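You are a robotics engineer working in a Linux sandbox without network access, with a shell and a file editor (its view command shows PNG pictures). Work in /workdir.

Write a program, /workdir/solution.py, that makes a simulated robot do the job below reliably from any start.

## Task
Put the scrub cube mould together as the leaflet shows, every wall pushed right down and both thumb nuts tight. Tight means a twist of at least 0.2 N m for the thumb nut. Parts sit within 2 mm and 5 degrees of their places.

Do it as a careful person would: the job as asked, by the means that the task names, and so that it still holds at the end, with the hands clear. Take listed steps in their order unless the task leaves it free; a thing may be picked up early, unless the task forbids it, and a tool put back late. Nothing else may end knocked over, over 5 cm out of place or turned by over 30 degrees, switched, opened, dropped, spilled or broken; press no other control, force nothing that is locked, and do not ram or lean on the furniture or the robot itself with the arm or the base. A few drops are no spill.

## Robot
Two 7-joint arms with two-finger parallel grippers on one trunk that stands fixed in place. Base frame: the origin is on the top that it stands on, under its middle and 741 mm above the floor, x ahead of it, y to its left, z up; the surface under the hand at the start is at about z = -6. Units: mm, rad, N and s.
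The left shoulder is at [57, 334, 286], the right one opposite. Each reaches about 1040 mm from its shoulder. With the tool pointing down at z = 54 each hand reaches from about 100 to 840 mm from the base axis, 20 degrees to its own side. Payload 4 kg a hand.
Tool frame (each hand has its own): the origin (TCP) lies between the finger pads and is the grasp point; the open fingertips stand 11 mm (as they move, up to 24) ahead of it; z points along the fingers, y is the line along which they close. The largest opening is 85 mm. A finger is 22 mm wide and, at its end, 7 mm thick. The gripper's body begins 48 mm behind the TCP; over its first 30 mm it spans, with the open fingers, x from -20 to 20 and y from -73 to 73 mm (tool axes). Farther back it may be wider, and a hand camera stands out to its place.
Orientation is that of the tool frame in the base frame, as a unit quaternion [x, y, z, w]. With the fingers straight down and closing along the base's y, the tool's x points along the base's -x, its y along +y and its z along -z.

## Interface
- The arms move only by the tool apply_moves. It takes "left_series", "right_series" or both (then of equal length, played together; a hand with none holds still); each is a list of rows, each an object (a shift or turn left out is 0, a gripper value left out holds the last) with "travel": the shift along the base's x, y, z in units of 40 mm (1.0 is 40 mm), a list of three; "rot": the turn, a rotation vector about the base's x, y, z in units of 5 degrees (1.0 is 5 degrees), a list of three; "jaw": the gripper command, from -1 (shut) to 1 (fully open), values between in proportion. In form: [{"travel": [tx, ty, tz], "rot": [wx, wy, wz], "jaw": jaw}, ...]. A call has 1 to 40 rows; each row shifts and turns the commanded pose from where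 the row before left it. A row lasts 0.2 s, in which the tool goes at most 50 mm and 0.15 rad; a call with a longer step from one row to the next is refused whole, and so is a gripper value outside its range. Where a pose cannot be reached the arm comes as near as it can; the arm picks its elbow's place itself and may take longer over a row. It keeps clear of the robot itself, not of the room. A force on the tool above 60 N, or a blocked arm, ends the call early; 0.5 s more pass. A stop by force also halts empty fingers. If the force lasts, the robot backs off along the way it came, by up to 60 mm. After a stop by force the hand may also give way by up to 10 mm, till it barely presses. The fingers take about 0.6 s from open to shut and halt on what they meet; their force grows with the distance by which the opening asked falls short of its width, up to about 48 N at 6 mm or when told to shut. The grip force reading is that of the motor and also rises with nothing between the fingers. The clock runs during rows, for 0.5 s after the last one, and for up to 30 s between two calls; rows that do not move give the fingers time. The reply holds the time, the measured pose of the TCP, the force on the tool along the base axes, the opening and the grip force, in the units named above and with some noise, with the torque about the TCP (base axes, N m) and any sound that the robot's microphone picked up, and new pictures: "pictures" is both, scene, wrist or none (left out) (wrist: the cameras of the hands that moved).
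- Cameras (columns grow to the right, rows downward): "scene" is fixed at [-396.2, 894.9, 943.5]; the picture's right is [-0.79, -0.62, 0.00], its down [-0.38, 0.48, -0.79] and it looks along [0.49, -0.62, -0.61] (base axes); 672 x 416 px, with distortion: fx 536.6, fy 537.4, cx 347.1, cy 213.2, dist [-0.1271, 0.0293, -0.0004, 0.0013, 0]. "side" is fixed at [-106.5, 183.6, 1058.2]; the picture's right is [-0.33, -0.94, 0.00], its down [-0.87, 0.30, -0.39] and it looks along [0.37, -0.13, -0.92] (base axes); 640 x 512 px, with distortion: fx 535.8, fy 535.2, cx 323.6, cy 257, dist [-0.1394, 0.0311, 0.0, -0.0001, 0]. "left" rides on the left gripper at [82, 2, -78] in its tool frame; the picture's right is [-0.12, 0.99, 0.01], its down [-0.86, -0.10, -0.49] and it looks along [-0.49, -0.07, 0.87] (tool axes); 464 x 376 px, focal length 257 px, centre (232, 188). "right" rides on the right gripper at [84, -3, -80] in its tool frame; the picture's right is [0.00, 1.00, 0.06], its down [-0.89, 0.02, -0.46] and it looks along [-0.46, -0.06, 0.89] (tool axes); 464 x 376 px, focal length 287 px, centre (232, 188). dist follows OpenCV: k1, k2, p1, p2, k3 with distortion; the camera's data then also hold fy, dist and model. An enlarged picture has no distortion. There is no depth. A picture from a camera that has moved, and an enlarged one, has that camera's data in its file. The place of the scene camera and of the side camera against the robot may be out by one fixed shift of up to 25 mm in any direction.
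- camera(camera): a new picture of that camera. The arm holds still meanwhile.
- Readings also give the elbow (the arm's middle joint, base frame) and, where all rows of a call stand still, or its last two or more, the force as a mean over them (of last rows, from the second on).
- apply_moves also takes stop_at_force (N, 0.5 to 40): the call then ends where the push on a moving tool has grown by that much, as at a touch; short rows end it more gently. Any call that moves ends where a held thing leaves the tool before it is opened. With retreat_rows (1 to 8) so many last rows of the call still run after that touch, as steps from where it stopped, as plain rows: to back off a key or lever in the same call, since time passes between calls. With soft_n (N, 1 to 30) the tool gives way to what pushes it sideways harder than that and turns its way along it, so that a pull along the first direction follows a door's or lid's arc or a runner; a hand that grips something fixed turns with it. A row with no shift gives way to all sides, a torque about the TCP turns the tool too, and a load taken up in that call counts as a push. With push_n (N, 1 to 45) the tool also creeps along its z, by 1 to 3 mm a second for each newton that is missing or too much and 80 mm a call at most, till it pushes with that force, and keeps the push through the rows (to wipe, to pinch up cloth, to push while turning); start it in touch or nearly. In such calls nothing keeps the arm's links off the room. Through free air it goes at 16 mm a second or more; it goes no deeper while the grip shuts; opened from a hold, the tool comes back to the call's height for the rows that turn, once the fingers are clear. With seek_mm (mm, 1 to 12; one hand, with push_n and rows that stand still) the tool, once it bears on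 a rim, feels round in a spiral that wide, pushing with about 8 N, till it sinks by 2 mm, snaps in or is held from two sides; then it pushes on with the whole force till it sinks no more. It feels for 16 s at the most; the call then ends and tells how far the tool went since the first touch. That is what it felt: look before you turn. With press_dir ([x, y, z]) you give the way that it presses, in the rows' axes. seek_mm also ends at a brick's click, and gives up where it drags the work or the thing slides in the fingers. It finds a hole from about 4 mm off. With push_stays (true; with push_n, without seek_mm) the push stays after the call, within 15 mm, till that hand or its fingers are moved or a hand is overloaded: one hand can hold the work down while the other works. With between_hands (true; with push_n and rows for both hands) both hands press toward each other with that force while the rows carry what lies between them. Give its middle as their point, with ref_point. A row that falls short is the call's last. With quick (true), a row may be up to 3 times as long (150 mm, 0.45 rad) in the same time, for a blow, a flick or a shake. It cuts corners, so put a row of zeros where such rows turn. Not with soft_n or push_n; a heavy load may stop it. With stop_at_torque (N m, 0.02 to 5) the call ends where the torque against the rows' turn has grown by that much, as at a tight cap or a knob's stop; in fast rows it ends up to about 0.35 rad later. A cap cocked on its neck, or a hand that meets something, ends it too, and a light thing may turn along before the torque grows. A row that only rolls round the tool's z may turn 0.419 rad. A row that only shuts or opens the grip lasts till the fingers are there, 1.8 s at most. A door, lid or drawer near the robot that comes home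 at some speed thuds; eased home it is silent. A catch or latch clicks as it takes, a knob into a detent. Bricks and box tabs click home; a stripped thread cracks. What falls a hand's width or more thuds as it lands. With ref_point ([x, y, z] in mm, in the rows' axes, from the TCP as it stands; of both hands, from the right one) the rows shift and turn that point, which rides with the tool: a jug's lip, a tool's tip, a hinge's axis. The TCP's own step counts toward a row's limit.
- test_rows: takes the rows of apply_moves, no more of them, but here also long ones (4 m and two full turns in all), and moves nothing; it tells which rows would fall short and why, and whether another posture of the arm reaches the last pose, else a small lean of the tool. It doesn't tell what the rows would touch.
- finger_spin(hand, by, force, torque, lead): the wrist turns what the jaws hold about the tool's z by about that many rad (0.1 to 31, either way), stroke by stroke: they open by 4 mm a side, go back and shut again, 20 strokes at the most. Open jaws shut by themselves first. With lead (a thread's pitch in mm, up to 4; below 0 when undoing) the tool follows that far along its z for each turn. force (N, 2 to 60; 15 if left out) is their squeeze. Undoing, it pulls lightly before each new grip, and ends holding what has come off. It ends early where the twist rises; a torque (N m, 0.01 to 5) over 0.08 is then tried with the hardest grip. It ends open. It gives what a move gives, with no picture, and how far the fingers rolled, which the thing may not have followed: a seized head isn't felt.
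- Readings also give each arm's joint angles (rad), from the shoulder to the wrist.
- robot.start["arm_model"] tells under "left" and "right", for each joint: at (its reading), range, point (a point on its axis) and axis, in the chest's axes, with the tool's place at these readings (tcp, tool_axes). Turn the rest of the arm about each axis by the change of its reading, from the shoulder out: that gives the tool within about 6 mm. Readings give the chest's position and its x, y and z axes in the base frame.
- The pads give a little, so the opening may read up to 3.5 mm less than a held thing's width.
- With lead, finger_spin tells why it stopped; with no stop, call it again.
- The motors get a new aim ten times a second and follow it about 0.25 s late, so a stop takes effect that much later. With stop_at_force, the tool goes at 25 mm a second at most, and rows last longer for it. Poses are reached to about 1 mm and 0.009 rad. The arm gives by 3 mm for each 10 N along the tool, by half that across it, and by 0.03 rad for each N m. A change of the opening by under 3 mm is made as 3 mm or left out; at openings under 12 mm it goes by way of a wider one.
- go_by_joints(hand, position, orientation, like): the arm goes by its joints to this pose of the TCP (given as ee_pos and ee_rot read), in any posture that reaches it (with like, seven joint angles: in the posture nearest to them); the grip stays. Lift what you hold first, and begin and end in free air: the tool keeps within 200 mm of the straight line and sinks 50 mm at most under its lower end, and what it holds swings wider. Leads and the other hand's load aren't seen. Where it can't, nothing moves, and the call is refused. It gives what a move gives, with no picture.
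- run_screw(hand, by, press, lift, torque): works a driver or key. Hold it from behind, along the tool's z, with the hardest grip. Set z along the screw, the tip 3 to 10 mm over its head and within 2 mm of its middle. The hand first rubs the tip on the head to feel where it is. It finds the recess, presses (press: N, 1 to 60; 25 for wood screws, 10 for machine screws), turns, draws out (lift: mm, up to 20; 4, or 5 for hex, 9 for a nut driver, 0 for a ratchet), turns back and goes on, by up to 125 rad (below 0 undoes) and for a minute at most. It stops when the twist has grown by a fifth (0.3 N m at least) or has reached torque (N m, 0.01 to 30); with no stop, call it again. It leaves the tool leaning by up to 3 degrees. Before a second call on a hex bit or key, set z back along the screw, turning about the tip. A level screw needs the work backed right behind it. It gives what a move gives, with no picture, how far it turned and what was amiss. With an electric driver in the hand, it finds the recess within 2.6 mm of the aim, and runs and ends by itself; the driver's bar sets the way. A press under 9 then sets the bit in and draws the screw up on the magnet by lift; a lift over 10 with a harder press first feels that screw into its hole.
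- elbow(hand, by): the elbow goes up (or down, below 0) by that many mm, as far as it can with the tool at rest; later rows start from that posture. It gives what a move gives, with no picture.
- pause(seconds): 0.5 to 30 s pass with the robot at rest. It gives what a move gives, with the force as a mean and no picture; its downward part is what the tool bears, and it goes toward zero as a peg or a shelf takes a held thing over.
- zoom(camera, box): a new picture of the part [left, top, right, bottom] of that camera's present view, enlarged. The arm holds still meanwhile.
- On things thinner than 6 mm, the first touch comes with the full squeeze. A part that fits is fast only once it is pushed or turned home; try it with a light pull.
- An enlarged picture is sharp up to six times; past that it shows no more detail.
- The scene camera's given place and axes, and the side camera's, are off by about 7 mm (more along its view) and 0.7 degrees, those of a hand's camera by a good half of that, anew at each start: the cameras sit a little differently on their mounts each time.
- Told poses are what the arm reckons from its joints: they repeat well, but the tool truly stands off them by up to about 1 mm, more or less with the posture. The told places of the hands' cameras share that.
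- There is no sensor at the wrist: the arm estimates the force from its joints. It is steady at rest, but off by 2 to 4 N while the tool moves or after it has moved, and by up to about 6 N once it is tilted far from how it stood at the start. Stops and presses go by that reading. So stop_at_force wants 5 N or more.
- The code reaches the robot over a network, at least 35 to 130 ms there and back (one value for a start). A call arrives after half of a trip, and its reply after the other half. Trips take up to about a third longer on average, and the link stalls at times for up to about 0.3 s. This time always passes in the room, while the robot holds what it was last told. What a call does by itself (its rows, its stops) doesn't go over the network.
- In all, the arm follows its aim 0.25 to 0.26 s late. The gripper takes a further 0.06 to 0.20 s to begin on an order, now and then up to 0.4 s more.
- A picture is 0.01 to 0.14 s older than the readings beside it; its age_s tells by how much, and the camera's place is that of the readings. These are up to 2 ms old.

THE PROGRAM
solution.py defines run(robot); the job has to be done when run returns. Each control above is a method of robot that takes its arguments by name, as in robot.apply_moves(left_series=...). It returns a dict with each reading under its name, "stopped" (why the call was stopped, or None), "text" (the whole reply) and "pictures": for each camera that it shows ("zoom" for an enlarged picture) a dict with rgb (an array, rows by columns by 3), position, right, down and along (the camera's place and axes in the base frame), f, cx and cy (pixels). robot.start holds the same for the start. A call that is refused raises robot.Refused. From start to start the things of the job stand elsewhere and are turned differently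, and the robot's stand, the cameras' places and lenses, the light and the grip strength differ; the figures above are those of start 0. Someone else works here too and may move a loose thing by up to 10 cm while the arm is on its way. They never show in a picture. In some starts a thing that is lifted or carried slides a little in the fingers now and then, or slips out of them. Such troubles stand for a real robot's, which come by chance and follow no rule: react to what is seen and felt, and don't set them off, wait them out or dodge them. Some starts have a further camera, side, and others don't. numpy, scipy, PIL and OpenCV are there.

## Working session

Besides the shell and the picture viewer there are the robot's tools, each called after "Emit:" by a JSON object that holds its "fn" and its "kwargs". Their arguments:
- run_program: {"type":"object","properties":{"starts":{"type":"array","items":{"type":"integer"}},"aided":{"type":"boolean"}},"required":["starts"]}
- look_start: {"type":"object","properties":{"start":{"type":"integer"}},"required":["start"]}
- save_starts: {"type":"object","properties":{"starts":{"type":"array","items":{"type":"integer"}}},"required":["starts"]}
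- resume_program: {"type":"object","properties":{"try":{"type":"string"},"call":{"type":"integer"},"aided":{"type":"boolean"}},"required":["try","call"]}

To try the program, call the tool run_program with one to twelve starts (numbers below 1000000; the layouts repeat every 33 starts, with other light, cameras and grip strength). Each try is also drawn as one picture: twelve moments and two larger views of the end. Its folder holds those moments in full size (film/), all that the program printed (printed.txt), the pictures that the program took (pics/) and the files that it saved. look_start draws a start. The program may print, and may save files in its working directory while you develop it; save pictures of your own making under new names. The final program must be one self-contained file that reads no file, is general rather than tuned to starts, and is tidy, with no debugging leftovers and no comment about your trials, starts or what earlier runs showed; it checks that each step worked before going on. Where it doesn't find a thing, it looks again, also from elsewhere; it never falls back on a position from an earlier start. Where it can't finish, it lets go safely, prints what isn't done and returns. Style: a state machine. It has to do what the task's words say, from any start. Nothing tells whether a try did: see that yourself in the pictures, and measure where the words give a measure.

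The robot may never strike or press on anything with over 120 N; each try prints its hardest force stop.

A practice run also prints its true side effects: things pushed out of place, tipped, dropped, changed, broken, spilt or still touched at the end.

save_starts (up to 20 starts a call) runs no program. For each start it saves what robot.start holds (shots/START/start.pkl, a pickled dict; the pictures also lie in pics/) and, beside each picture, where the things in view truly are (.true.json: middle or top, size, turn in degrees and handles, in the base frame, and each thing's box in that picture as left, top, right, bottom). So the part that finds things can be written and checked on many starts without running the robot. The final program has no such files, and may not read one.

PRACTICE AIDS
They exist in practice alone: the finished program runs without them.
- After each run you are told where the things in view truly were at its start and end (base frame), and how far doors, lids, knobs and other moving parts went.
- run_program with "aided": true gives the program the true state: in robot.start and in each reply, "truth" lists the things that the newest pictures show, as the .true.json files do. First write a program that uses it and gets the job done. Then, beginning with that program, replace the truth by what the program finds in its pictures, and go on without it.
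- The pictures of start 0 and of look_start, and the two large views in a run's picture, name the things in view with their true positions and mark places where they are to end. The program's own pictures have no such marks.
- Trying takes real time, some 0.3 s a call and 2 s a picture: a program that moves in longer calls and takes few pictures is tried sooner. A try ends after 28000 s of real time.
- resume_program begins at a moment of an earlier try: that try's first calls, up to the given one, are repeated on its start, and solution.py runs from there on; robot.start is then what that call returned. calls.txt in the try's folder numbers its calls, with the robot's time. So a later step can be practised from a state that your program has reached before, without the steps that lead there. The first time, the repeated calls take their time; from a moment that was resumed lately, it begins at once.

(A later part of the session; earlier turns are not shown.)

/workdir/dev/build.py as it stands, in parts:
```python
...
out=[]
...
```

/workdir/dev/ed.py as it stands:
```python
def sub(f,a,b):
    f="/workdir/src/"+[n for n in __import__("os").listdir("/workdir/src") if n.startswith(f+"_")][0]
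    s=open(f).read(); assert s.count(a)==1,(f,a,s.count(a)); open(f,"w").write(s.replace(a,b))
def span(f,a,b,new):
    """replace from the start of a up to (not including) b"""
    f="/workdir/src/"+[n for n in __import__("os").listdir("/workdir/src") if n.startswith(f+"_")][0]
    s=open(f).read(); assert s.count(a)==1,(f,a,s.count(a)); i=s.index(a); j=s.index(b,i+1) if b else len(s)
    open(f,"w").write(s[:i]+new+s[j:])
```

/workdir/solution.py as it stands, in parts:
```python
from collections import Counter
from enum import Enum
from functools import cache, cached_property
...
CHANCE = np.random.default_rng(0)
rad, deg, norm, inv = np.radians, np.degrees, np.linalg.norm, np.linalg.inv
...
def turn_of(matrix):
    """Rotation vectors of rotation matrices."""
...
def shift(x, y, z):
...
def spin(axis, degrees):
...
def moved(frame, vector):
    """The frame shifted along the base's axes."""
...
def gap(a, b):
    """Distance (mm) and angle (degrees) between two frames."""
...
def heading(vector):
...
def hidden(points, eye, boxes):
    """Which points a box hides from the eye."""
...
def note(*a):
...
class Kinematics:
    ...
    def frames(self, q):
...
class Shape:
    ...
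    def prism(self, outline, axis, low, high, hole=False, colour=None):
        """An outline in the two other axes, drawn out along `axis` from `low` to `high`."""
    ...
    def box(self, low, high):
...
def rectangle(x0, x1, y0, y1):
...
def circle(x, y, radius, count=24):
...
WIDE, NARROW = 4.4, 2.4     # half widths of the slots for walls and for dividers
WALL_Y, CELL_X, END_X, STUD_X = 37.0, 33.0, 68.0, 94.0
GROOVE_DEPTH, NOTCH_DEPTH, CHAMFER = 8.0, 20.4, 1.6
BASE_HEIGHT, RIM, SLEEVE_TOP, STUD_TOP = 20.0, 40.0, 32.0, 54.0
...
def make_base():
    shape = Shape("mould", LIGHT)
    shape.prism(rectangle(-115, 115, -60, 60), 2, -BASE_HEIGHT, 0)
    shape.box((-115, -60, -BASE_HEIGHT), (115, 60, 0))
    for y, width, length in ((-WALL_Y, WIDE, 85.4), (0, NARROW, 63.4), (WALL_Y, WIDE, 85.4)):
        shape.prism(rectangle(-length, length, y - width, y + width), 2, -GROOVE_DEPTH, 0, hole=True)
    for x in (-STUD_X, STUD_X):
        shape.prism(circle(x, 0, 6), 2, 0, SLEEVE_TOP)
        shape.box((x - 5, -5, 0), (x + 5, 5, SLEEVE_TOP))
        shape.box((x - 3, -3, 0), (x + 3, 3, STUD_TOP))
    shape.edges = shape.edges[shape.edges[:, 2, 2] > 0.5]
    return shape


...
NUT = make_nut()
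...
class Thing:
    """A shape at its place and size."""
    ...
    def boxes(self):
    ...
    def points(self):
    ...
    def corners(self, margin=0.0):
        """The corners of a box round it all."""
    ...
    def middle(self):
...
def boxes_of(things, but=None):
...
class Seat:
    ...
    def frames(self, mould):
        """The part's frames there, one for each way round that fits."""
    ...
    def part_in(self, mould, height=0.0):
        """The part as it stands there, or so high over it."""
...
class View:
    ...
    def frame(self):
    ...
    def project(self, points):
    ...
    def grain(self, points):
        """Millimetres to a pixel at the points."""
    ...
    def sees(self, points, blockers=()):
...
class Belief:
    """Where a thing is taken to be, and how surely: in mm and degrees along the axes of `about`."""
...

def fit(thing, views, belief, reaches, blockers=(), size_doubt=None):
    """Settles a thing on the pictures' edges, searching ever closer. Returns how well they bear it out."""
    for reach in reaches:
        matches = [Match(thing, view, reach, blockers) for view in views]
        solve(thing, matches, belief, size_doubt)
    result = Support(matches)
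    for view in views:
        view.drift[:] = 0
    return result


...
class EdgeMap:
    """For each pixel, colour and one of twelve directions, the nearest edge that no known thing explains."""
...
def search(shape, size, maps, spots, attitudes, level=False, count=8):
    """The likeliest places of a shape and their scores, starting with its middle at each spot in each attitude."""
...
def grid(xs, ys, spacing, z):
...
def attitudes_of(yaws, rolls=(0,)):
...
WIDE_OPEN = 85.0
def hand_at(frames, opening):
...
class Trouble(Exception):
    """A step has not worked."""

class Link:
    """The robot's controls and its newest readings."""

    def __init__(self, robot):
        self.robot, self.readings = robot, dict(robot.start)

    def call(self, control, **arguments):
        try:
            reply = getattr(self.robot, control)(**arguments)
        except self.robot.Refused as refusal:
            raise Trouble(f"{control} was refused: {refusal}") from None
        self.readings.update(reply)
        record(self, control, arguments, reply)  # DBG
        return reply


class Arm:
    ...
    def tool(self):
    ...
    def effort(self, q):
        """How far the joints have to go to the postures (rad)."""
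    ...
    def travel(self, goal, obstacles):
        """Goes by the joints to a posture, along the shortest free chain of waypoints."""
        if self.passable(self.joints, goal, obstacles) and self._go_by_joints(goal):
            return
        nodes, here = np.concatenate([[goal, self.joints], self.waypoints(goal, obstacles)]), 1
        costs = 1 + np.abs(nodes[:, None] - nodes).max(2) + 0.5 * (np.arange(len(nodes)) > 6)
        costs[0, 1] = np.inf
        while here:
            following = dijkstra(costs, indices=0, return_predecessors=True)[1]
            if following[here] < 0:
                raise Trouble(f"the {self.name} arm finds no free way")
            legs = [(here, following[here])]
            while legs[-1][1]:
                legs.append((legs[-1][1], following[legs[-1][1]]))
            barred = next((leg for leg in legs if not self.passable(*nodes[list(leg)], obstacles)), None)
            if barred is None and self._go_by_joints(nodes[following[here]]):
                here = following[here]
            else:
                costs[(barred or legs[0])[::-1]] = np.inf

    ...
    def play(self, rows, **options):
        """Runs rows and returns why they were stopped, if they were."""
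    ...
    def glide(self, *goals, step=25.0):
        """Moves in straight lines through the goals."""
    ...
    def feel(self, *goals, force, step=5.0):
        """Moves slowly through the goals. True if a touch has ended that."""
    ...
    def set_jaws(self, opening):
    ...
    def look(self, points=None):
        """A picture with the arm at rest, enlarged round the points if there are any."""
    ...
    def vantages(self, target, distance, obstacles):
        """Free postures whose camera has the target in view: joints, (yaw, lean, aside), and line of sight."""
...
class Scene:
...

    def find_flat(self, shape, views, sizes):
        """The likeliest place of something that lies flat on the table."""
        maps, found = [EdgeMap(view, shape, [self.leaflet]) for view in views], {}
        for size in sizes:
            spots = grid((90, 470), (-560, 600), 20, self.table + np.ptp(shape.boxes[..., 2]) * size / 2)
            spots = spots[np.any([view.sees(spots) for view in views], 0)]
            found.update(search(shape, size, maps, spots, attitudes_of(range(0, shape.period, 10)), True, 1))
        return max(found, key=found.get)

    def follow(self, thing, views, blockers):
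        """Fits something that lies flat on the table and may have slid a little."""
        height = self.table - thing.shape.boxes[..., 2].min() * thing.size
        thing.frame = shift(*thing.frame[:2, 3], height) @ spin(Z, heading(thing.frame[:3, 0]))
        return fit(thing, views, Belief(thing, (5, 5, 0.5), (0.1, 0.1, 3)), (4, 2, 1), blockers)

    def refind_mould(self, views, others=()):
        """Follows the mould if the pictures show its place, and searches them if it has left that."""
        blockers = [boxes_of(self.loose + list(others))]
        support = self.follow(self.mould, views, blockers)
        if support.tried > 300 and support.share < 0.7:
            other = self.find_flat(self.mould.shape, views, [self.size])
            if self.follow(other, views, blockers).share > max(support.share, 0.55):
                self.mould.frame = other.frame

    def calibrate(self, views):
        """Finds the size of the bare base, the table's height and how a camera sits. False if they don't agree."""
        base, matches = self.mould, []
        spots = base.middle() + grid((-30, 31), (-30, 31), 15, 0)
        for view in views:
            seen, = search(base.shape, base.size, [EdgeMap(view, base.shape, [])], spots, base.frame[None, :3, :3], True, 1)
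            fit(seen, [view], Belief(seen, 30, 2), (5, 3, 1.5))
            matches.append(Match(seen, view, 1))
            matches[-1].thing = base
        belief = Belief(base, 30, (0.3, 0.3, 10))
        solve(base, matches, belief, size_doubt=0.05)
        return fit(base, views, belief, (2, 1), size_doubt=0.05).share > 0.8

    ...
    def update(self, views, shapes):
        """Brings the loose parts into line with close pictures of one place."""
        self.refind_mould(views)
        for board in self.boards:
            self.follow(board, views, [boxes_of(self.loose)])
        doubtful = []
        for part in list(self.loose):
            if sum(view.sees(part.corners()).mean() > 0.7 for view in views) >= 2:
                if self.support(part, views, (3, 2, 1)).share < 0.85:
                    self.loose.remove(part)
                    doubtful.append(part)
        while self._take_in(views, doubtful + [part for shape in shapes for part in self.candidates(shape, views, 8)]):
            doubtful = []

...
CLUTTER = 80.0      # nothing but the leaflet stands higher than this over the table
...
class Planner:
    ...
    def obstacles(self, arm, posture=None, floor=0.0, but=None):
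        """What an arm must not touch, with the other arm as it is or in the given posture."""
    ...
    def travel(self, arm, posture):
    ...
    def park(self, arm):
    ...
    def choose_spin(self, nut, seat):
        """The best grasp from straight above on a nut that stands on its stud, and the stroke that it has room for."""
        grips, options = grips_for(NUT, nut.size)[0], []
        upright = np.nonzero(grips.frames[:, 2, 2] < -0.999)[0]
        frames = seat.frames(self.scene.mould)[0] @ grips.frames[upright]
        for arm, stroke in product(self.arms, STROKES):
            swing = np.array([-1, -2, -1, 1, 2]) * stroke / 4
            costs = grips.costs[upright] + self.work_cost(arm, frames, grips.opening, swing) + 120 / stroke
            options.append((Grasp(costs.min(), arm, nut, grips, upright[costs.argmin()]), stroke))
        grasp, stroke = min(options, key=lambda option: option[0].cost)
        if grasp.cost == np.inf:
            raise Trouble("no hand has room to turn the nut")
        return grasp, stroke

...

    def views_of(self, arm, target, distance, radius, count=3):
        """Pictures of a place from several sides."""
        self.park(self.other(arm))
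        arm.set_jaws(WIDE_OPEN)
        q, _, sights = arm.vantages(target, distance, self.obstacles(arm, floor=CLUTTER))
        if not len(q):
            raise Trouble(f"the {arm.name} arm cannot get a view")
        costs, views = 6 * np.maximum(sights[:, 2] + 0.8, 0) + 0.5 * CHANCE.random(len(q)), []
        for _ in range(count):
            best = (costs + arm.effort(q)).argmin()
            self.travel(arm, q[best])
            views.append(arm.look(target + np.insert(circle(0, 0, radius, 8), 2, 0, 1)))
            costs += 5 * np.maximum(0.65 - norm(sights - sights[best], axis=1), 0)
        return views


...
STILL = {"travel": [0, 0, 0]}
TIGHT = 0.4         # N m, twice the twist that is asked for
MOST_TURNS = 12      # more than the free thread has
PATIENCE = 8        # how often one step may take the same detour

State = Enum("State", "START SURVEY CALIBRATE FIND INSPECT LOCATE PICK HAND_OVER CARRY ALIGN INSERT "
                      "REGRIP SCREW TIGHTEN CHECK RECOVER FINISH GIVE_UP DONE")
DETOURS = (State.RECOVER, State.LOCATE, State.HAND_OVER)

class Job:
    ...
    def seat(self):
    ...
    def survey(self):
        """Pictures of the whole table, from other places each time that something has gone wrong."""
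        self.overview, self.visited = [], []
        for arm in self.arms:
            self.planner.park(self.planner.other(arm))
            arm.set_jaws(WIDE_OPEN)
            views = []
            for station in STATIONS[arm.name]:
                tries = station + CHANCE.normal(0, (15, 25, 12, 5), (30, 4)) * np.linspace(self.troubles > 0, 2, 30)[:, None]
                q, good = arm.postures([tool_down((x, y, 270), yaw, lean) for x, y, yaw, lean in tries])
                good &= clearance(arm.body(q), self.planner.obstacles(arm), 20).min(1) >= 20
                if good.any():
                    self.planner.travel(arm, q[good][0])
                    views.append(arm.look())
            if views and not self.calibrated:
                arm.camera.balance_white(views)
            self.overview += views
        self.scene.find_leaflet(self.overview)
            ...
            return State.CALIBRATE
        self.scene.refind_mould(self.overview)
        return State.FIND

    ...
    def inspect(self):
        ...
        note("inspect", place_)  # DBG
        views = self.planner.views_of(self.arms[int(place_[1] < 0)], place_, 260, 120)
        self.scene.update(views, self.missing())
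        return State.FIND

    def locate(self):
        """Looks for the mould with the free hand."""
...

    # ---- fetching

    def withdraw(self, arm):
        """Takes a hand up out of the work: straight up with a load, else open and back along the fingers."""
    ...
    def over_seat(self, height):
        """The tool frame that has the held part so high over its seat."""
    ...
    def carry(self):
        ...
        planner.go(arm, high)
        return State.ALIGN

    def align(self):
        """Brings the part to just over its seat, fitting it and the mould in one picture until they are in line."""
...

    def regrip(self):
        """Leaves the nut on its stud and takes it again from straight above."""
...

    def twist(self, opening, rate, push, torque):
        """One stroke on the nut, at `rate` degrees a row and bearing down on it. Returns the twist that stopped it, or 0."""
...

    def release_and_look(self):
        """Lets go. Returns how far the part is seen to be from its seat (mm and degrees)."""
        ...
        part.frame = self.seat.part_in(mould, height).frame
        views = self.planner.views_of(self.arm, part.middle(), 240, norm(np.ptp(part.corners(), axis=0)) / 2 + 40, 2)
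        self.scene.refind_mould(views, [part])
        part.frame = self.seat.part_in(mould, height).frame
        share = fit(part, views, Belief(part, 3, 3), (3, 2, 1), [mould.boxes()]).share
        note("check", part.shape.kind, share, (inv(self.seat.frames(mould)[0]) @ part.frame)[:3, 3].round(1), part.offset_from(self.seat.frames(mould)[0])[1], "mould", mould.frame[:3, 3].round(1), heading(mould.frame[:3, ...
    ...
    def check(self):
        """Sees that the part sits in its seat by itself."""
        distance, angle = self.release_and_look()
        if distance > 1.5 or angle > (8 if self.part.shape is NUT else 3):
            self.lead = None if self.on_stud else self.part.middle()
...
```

```bash
cd /workdir/dev
python - <<'EOF'
from ed import *
sub('c','''    shape.box((-115, -60, -BASE_HEIGHT), (115, 60, 0))
    for y, width, length in ((-WALL_Y, WIDE, 85.4), (0, NARROW, 63.4), (WALL_Y, WIDE, 85.4)):
        shape.prism(rectangle(-length, length, y - width, y + width), 2, -GROOVE_DEPTH, 0, hole=True)
''','''    shape.box((-115, -60, -BASE_HEIGHT), (115, 60, -GROOVE_DEPTH))
    lands = [-60, 60]
    for y, width, length in ((-WALL_Y, WIDE, 85.4), (0, NARROW, 63.4), (WALL_Y, WIDE, 85.4)):
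        shape.prism(rectangle(-length, length, y - width, y + width), 2, -GROOVE_DEPTH, 0, hole=True)
        lands += [y - width, y + width]
    for y0, y1 in np.sort(lands).reshape(-1, 2):
        shape.box((-115, y0, -BASE_HEIGHT), (115, y1, 0))
''')
sub('d','def fit(thing, views, belief, reaches, blockers=(), size_doubt=None):\n    """Settles a thing on the pictures\' edges, searching ever closer. Returns how well they bear it out."""',
'''def fit(thing, views, belief, reaches, blockers=(), size_doubt=None):
    """Settles a thing on the pictures' edges, searching ever closer. Returns how well they bear it out.

    A large thing that fits well also sets the pictures right against each other.
    """''')
sub('d','''    for view in views:
        view.drift[:] = 0''','''    for view in views:
        if result.share > 0.6 and result.hits > 500:
            view.told = moved(view.told, view.drift)
        view.drift[:] = 0''')
span('g','    def find_flat','    def calibrate','''    def find_flat(self, shape, views, sizes):
        """The likeliest place of something that lies flat on the table."""
        maps, found = [EdgeMap(view, shape, [self.leaflet]) for view in views], {}
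        for size in sizes:
            spots = grid((90, 470), (-560, 600), 20, self.table + np.ptp(shape.boxes[..., 2]) * size / 2)
            spots = spots[np.any([view.sees(spots) for view in views], 0)]
            found.update(search(shape, size, maps, spots, attitudes_of(range(0, shape.period, 10)), True, 1))
        if not found:
            raise Trouble("the pictures do not show the work surface")
        return max(found, key=found.get)

    def follow(self, thing, views, blockers):
        """Fits something that lies flat on the table and may have slid a little."""
        height = self.table - thing.shape.boxes[..., 2].min() * thing.size
        thing.frame = before = shift(*thing.frame[:2, 3], height) @ spin(Z, heading(thing.frame[:3, 0]))
        support = fit(thing, views, Belief(thing, (5, 5, 0.5), (0.1, 0.1, 3)), (4, 2, 1), blockers)
        if support.share < 0.4:
            thing.frame = before
        return support

    def refind(self, thing, views, blockers=()):
        """Follows the mould or a board, and searches the pictures for it where that fails."""
        blockers = [boxes_of(self.loose), *blockers]
        share = self.follow(thing, views, blockers).share
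        if share < 0.65:
            other = self.find_flat(thing.shape, views, [self.size])
            support = self.follow(other, views, blockers)
            if support.hits > 300 and support.share > max(share, 0.45):
                thing.frame = other.frame

''')
sub('g','''        self.refind_mould(views)
        for board in self.boards:
            self.follow(board, views, [boxes_of(self.loose)])
''','''        for thing in [self.mould] + self.boards:
            self.refind(thing, views)
''')
span('h','    def views_of',None,'''    def views_of(self, arm, points, distance, radius, count):
        """Pictures of some points and what lies round them, from several sides."""
        if not self.other(arm).load:
            self.park(self.other(arm))
        arm.set_jaws(WIDE_OPEN)
        target, screens = points.mean(0), self.obstacles(arm)
        q, _, sights = arm.vantages(target, distance, self.obstacles(arm, floor=CLUTTER))
        costs, views = 6 * np.maximum(sights[:, 2] + 0.8, 0) + 0.5 * CHANCE.random(len(q)), []
        costs += [4 * hidden(points, target - distance * sight, screens).mean() for sight in sights]
        for _ in range(count + 3 if len(q) else 0):
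            best = (costs + arm.effort(q)).argmin()
            costs += 5 * np.maximum(0.65 - norm(sights - sights[best], axis=1), 0)
            with suppress(NoWay):
                self.travel(arm, q[best])
                views.append(arm.look(np.r_[points, target + np.insert(circle(0, 0, radius, 8), 2, 0, 1)]))
            if len(views) == count:
                return views
        raise Trouble(f"the {arm.name} arm cannot get a view")
''')
sub('a','from enum import Enum','from contextlib import suppress\nfrom enum import Enum')
sub('f','''class Link:''','''class NoWay(Trouble):
    """An arm finds no way through free air."""


class Link:''')
sub('f','raise Trouble(f"the {self.name} arm finds no free way")','raise NoWay(f"the {self.name} arm finds no free way")')
sub('i','self.scene.refind_mould(self.overview)','self.scene.refind(self.scene.mould, self.overview)')
sub('i','self.arms[int(place_[1] < 0)], place_, 260, 120)','self.arms[int(place_[1] < 0)], place_[None], 260, 120, 3)')
span('i','    def locate(self):','    # ---- fetching','')
sub('i','''INSPECT LOCATE PICK HAND_OVER CARRY ALIGN INSERT''','''INSPECT PICK HAND_OVER CARRY WATCH ALIGN INSERT''')
sub('i','State.RECOVER, State.LOCATE,','State.RECOVER, State.WATCH,')
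span('i','''        return State.ALIGN

    def align''','    def regrip','''        return State.WATCH if self.visits[State.INSERT] > self.visits[State.WATCH] else State.ALIGN

    def watch(self):
        """Sees with the free hand where the mould stands and how the part lies in the fingers."""
        arm, part, mould = self.arm, self.part, self.scene.mould
        self.withdraw(arm)
        part.frame, before, hand = arm.tool @ arm.hold, mould.middle(), hand_at(arm.tool, arm.opening)
        views = self.planner.views_of(self.planner.other(arm), part.corners(), 320, 220, 2)
        self.scene.refind(mould, views, [hand, part.boxes()])
        support = fit(part, views, Belief(part, *SLID, arm.tool), (10, 6, 3, 1.5, 1), [hand])
        between_arms = mould.middle() - before
        g = inv(arm.tool) @ part.frame @ inv(arm.hold)  # DBG
        note("watch", support.share, support.tried, "slid", g[:3, 3].round(1), deg(turn_of(g[:3, :3])).round(1), between_arms)  # DBG
        if support.share > 0.6:
            arm.hold = inv(arm.tool) @ moved(part.frame, -between_arms * (norm(between_arms) < 3))
        return State.CARRY

    def align(self):
        """Brings the part to just over its seat, fitting it and the mould in one picture until they are in line."""
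        scene, arm, part = self.scene, self.arm, self.part
        for _ in range(4):
            part.frame = arm.tool @ arm.hold
            view = arm.look(np.concatenate([part.corners(8), self.seat.part_in(scene.mould).corners(30)]))
            if scene.follow(scene.mould, [view], [part.boxes()]).share < 0.45:
                return State.WATCH
            loose = Thing(part.shape, part.frame, part.size)
            support = fit(loose, [view], Belief(part, *SLID, arm.tool), (9, 6, 3, 1.5, 1))
            fit(part, [view], Belief(part, *HELD, arm.tool), (2, 1))
            apart = norm(view.project(loose.points()) - view.project(part.points()), axis=1) * view.grain(part.points())
            e, g = inv(self.seat.frames(scene.mould)[self.way_round]) @ part.frame, inv(arm.tool) @ loose.frame @ inv(arm.hold)  # DBG
            note("align", support.share, apart[view.sees(part.points())].max(initial=0), "off", e[:3, 3].round(1), deg(turn_of(e[:3, :3])).round(1), "slid", g[:3, 3].round(1), deg(turn_of(g[:3, :3])).round(1), "mould", scene.mould.frame[:3, 3].round(1))  # DBG
            if support.share < 0.5 and not self.visits[State.WATCH]:
                return State.WATCH
            if apart[view.sees(part.points())].max(initial=0) > 2.5 + self.visits[State.WATCH] and support.share >= 0.5:
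                arm.hold = inv(arm.tool) @ loose.frame
                return State.WATCH
            arm.hold = inv(arm.tool) @ part.frame
            goal = self.over_seat(self.seat.entry * part.size + 4)
            distance, angle = gap(arm.tool, goal)
            if distance < 1.5 and angle < 0.8:
                break
            arm.glide(goal, step=15)
        return State.INSERT

    def press(self, force, **options):
        """Pushes the held part down. Returns how high over its seat it has stayed."""
        self.arm.play([STILL] * 8, push_n=force, press_dir=[0, 0, -1], **options)
        self.part.frame = self.arm.tool @ self.arm.hold
        note("pushed", self.arm.tool[:3, 3] - self.over_seat(0)[:3, 3], options)  # DBG
        return self.height

    def insert(self):
        """Lowers the part into its seat, feeling for the way in where it catches, and pushes it right down."""
        arm, entry = self.arm, self.seat.entry * self.part.size
        arm.feel(self.over_seat(entry + 1), self.over_seat(-1), force=10, step=2)
        self.part.frame = arm.tool @ arm.hold
        note("touch", arm.tool[:3, 3] - self.over_seat(0)[:3, 3])  # DBG
        if arm.opening < self.grasp.width / 2:
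            raise Trouble(f"the {self.part.shape.kind} has slipped out of the fingers")
        if self.part.shape is NUT:
            if self.height > entry - 3 and self.press(8, seek_mm=4) > entry - 3:
                raise Trouble("the nut has not gone onto its stud")
            self.on_stud = True
            return State.REGRIP
        if self.height > 3 and self.press(15, seek_mm=5) > 10 or self.press(min(28 + 8 * self.troubles, 45)) > 2:
            raise Trouble(f"the {self.part.shape.kind} has not gone right down")
        return State.CHECK

''')
span('i','    def twist(self','    def release_and_look','''    def twist(self, stroke, rate, torque):
        """Takes the nut anew and turns it at `rate` degrees a row, bearing down so that the mould does not turn along.

        Returns how far the wrist has gone, and whether a twist of `torque` has stopped it.
        """
        arm, start = self.arm, self.square @ spin(Z, -stroke / 2)
        arm.set_jaws(self.grasp.width + 8)
        arm.glide(start)
        arm.set_jaws(0)
        if abs(arm.opening - self.grasp.width) > 2.5:
            raise Trouble("the fingers have not closed on the nut")
        down, up = ({"travel": [0, 0, way * BEARING / 80]} for way in (-1, 1))
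        rows = [down] * 2 + [{"rot": [0, 0, -rate / 5]}] * round(stroke / rate) + [up] * 2
        stopped = arm.play(rows, stop_at_torque=torque)
        if stopped or torque != TIGHTEST:  # DBG
            note("twist", torque, bool(stopped), round(gap(start, arm.tool)[1]), (arm.tool - self.square)[:3, 3].round(1))  # DBG
        return gap(start, arm.tool)[1], "torque" in (stopped or "")

    def screw(self):
        """Runs the nut down its thread, feeling for the end of it over the last turns."""
        self.arm.load, self.square = None, self.seat.frames(self.scene.mould)[0] @ self.grasp.grip
        free, stops = 360 * (self.height - 1.5) / PITCH, 0
        note("stroke", self.stroke, self.height)  # DBG
        for _ in range(int(360 * (self.height / PITCH + 4) / self.stroke)):
            angle, stopped = self.twist(self.stroke, 6, TIGHTEST if free > 0 else TIGHT)
            free, stops = free - angle, stopped * (stops + 1)
            if stops == 2:
                break
        return State.TIGHTEN

    def tighten(self):
        """Twists the nut as tight as the fingers can without dragging the mould round, then measures the twist."""
        arm, mould = self.arm, self.scene.mould
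        for _ in range(7):
            self.twist(20, 1.5, TIGHTEST)
            before = mould.frame
            if self.scene.follow(mould, [arm.look()], []).share < 0.4 and self.troubles == 0 or gap(before, mould.frame)[1] > 2:
                note("DRAGGED", gap(before, mould.frame))  # DBG
                break
        if not any(self.twist(10, 1, 1.5 * TIGHT)[1] for _ in range(4)):
            raise Trouble("the nut is not tight yet")
        return State.CHECK

''')
sub('i','''self.arm, part.middle(), 240, norm(np.ptp(part.corners(), axis=0)) / 2 + 40, 2)
        self.scene.refind_mould(views, [part])''','''self.arm, part.corners(), 240, 100, 2)
        self.scene.refind(mould, views, [part.boxes()])''')
sub('i','Belief(part, 3, 3), (3, 2, 1), [mould.boxes()])','Belief(part, 3, 3), (5, 3, 2, 1), [mould.boxes()])')
sub('i','''        """Sees that the part sits in its seat by itself."""''','''        """Sees that the part sits right down by itself. A wall may lean in its groove until others cross it."""''')
sub('i','if distance > 1.5 or angle > (8 if self.part.shape is NUT else 3):','if distance > 3 or angle > 8 or self.height > 1.2:')
span('i','TIGHT = 0.4','PATIENCE','''HELD = (0.4, 0.5, 0.4), (0.5, 0.3, 0.5)     # doubt of a held part's place along the tool's axes, in mm and degrees
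SLID = (4, 0.6, 6), (0.6, 6, 0.6)           # the same where it may have slid between the pads
TIGHT, TIGHTEST = 0.2, 0.5                  # N m: the twist that is asked for, and the most that a nut is given
PITCH = 1.0
BEARING = 3.0       # mm by which the hand bears down on a nut while it turns it
''')
sub('i','PATIENCE = 8 ','PATIENCE = 8 ')
sub('h','''        upright = np.nonzero(grips.frames[:, 2, 2] < -0.999)[0]
''','''        upright = np.nonzero(grips.frames[:, 2, 3] > grips.frames[:, 2, 3].max() - 0.01)[0]
''')
EOF
python t10.py 13; cd ..; python dev/build.py; grep -n "refind_mould\|LOCATE\|MOST_TURNS\|swing_back" solution.py
```

```text
13 l0.6 l1.0 l0.6 r2.6 l10.2 r1.4 l1.8(45) | 
```

```bash
cd /workdir && wc -l src/*.py solution.py && ls && ls runs 2>/dev/null | tail -5
```

```text
   115 src/a_geom.py
    84 src/b_kin.py
   264 src/c_shapes.py
   259 src/d_vision.py
   138 src/e_search.py
   200 src/f_arms.py
   129 src/g_scene.py
   239 src/h_plan.py
   433 src/i_job.py
  1901 solution.py
  3762 total
dev
pics
runs
shots
solution.py
src
start0
013_start2
013_start9
014_start9
015_start9
016_start9
```

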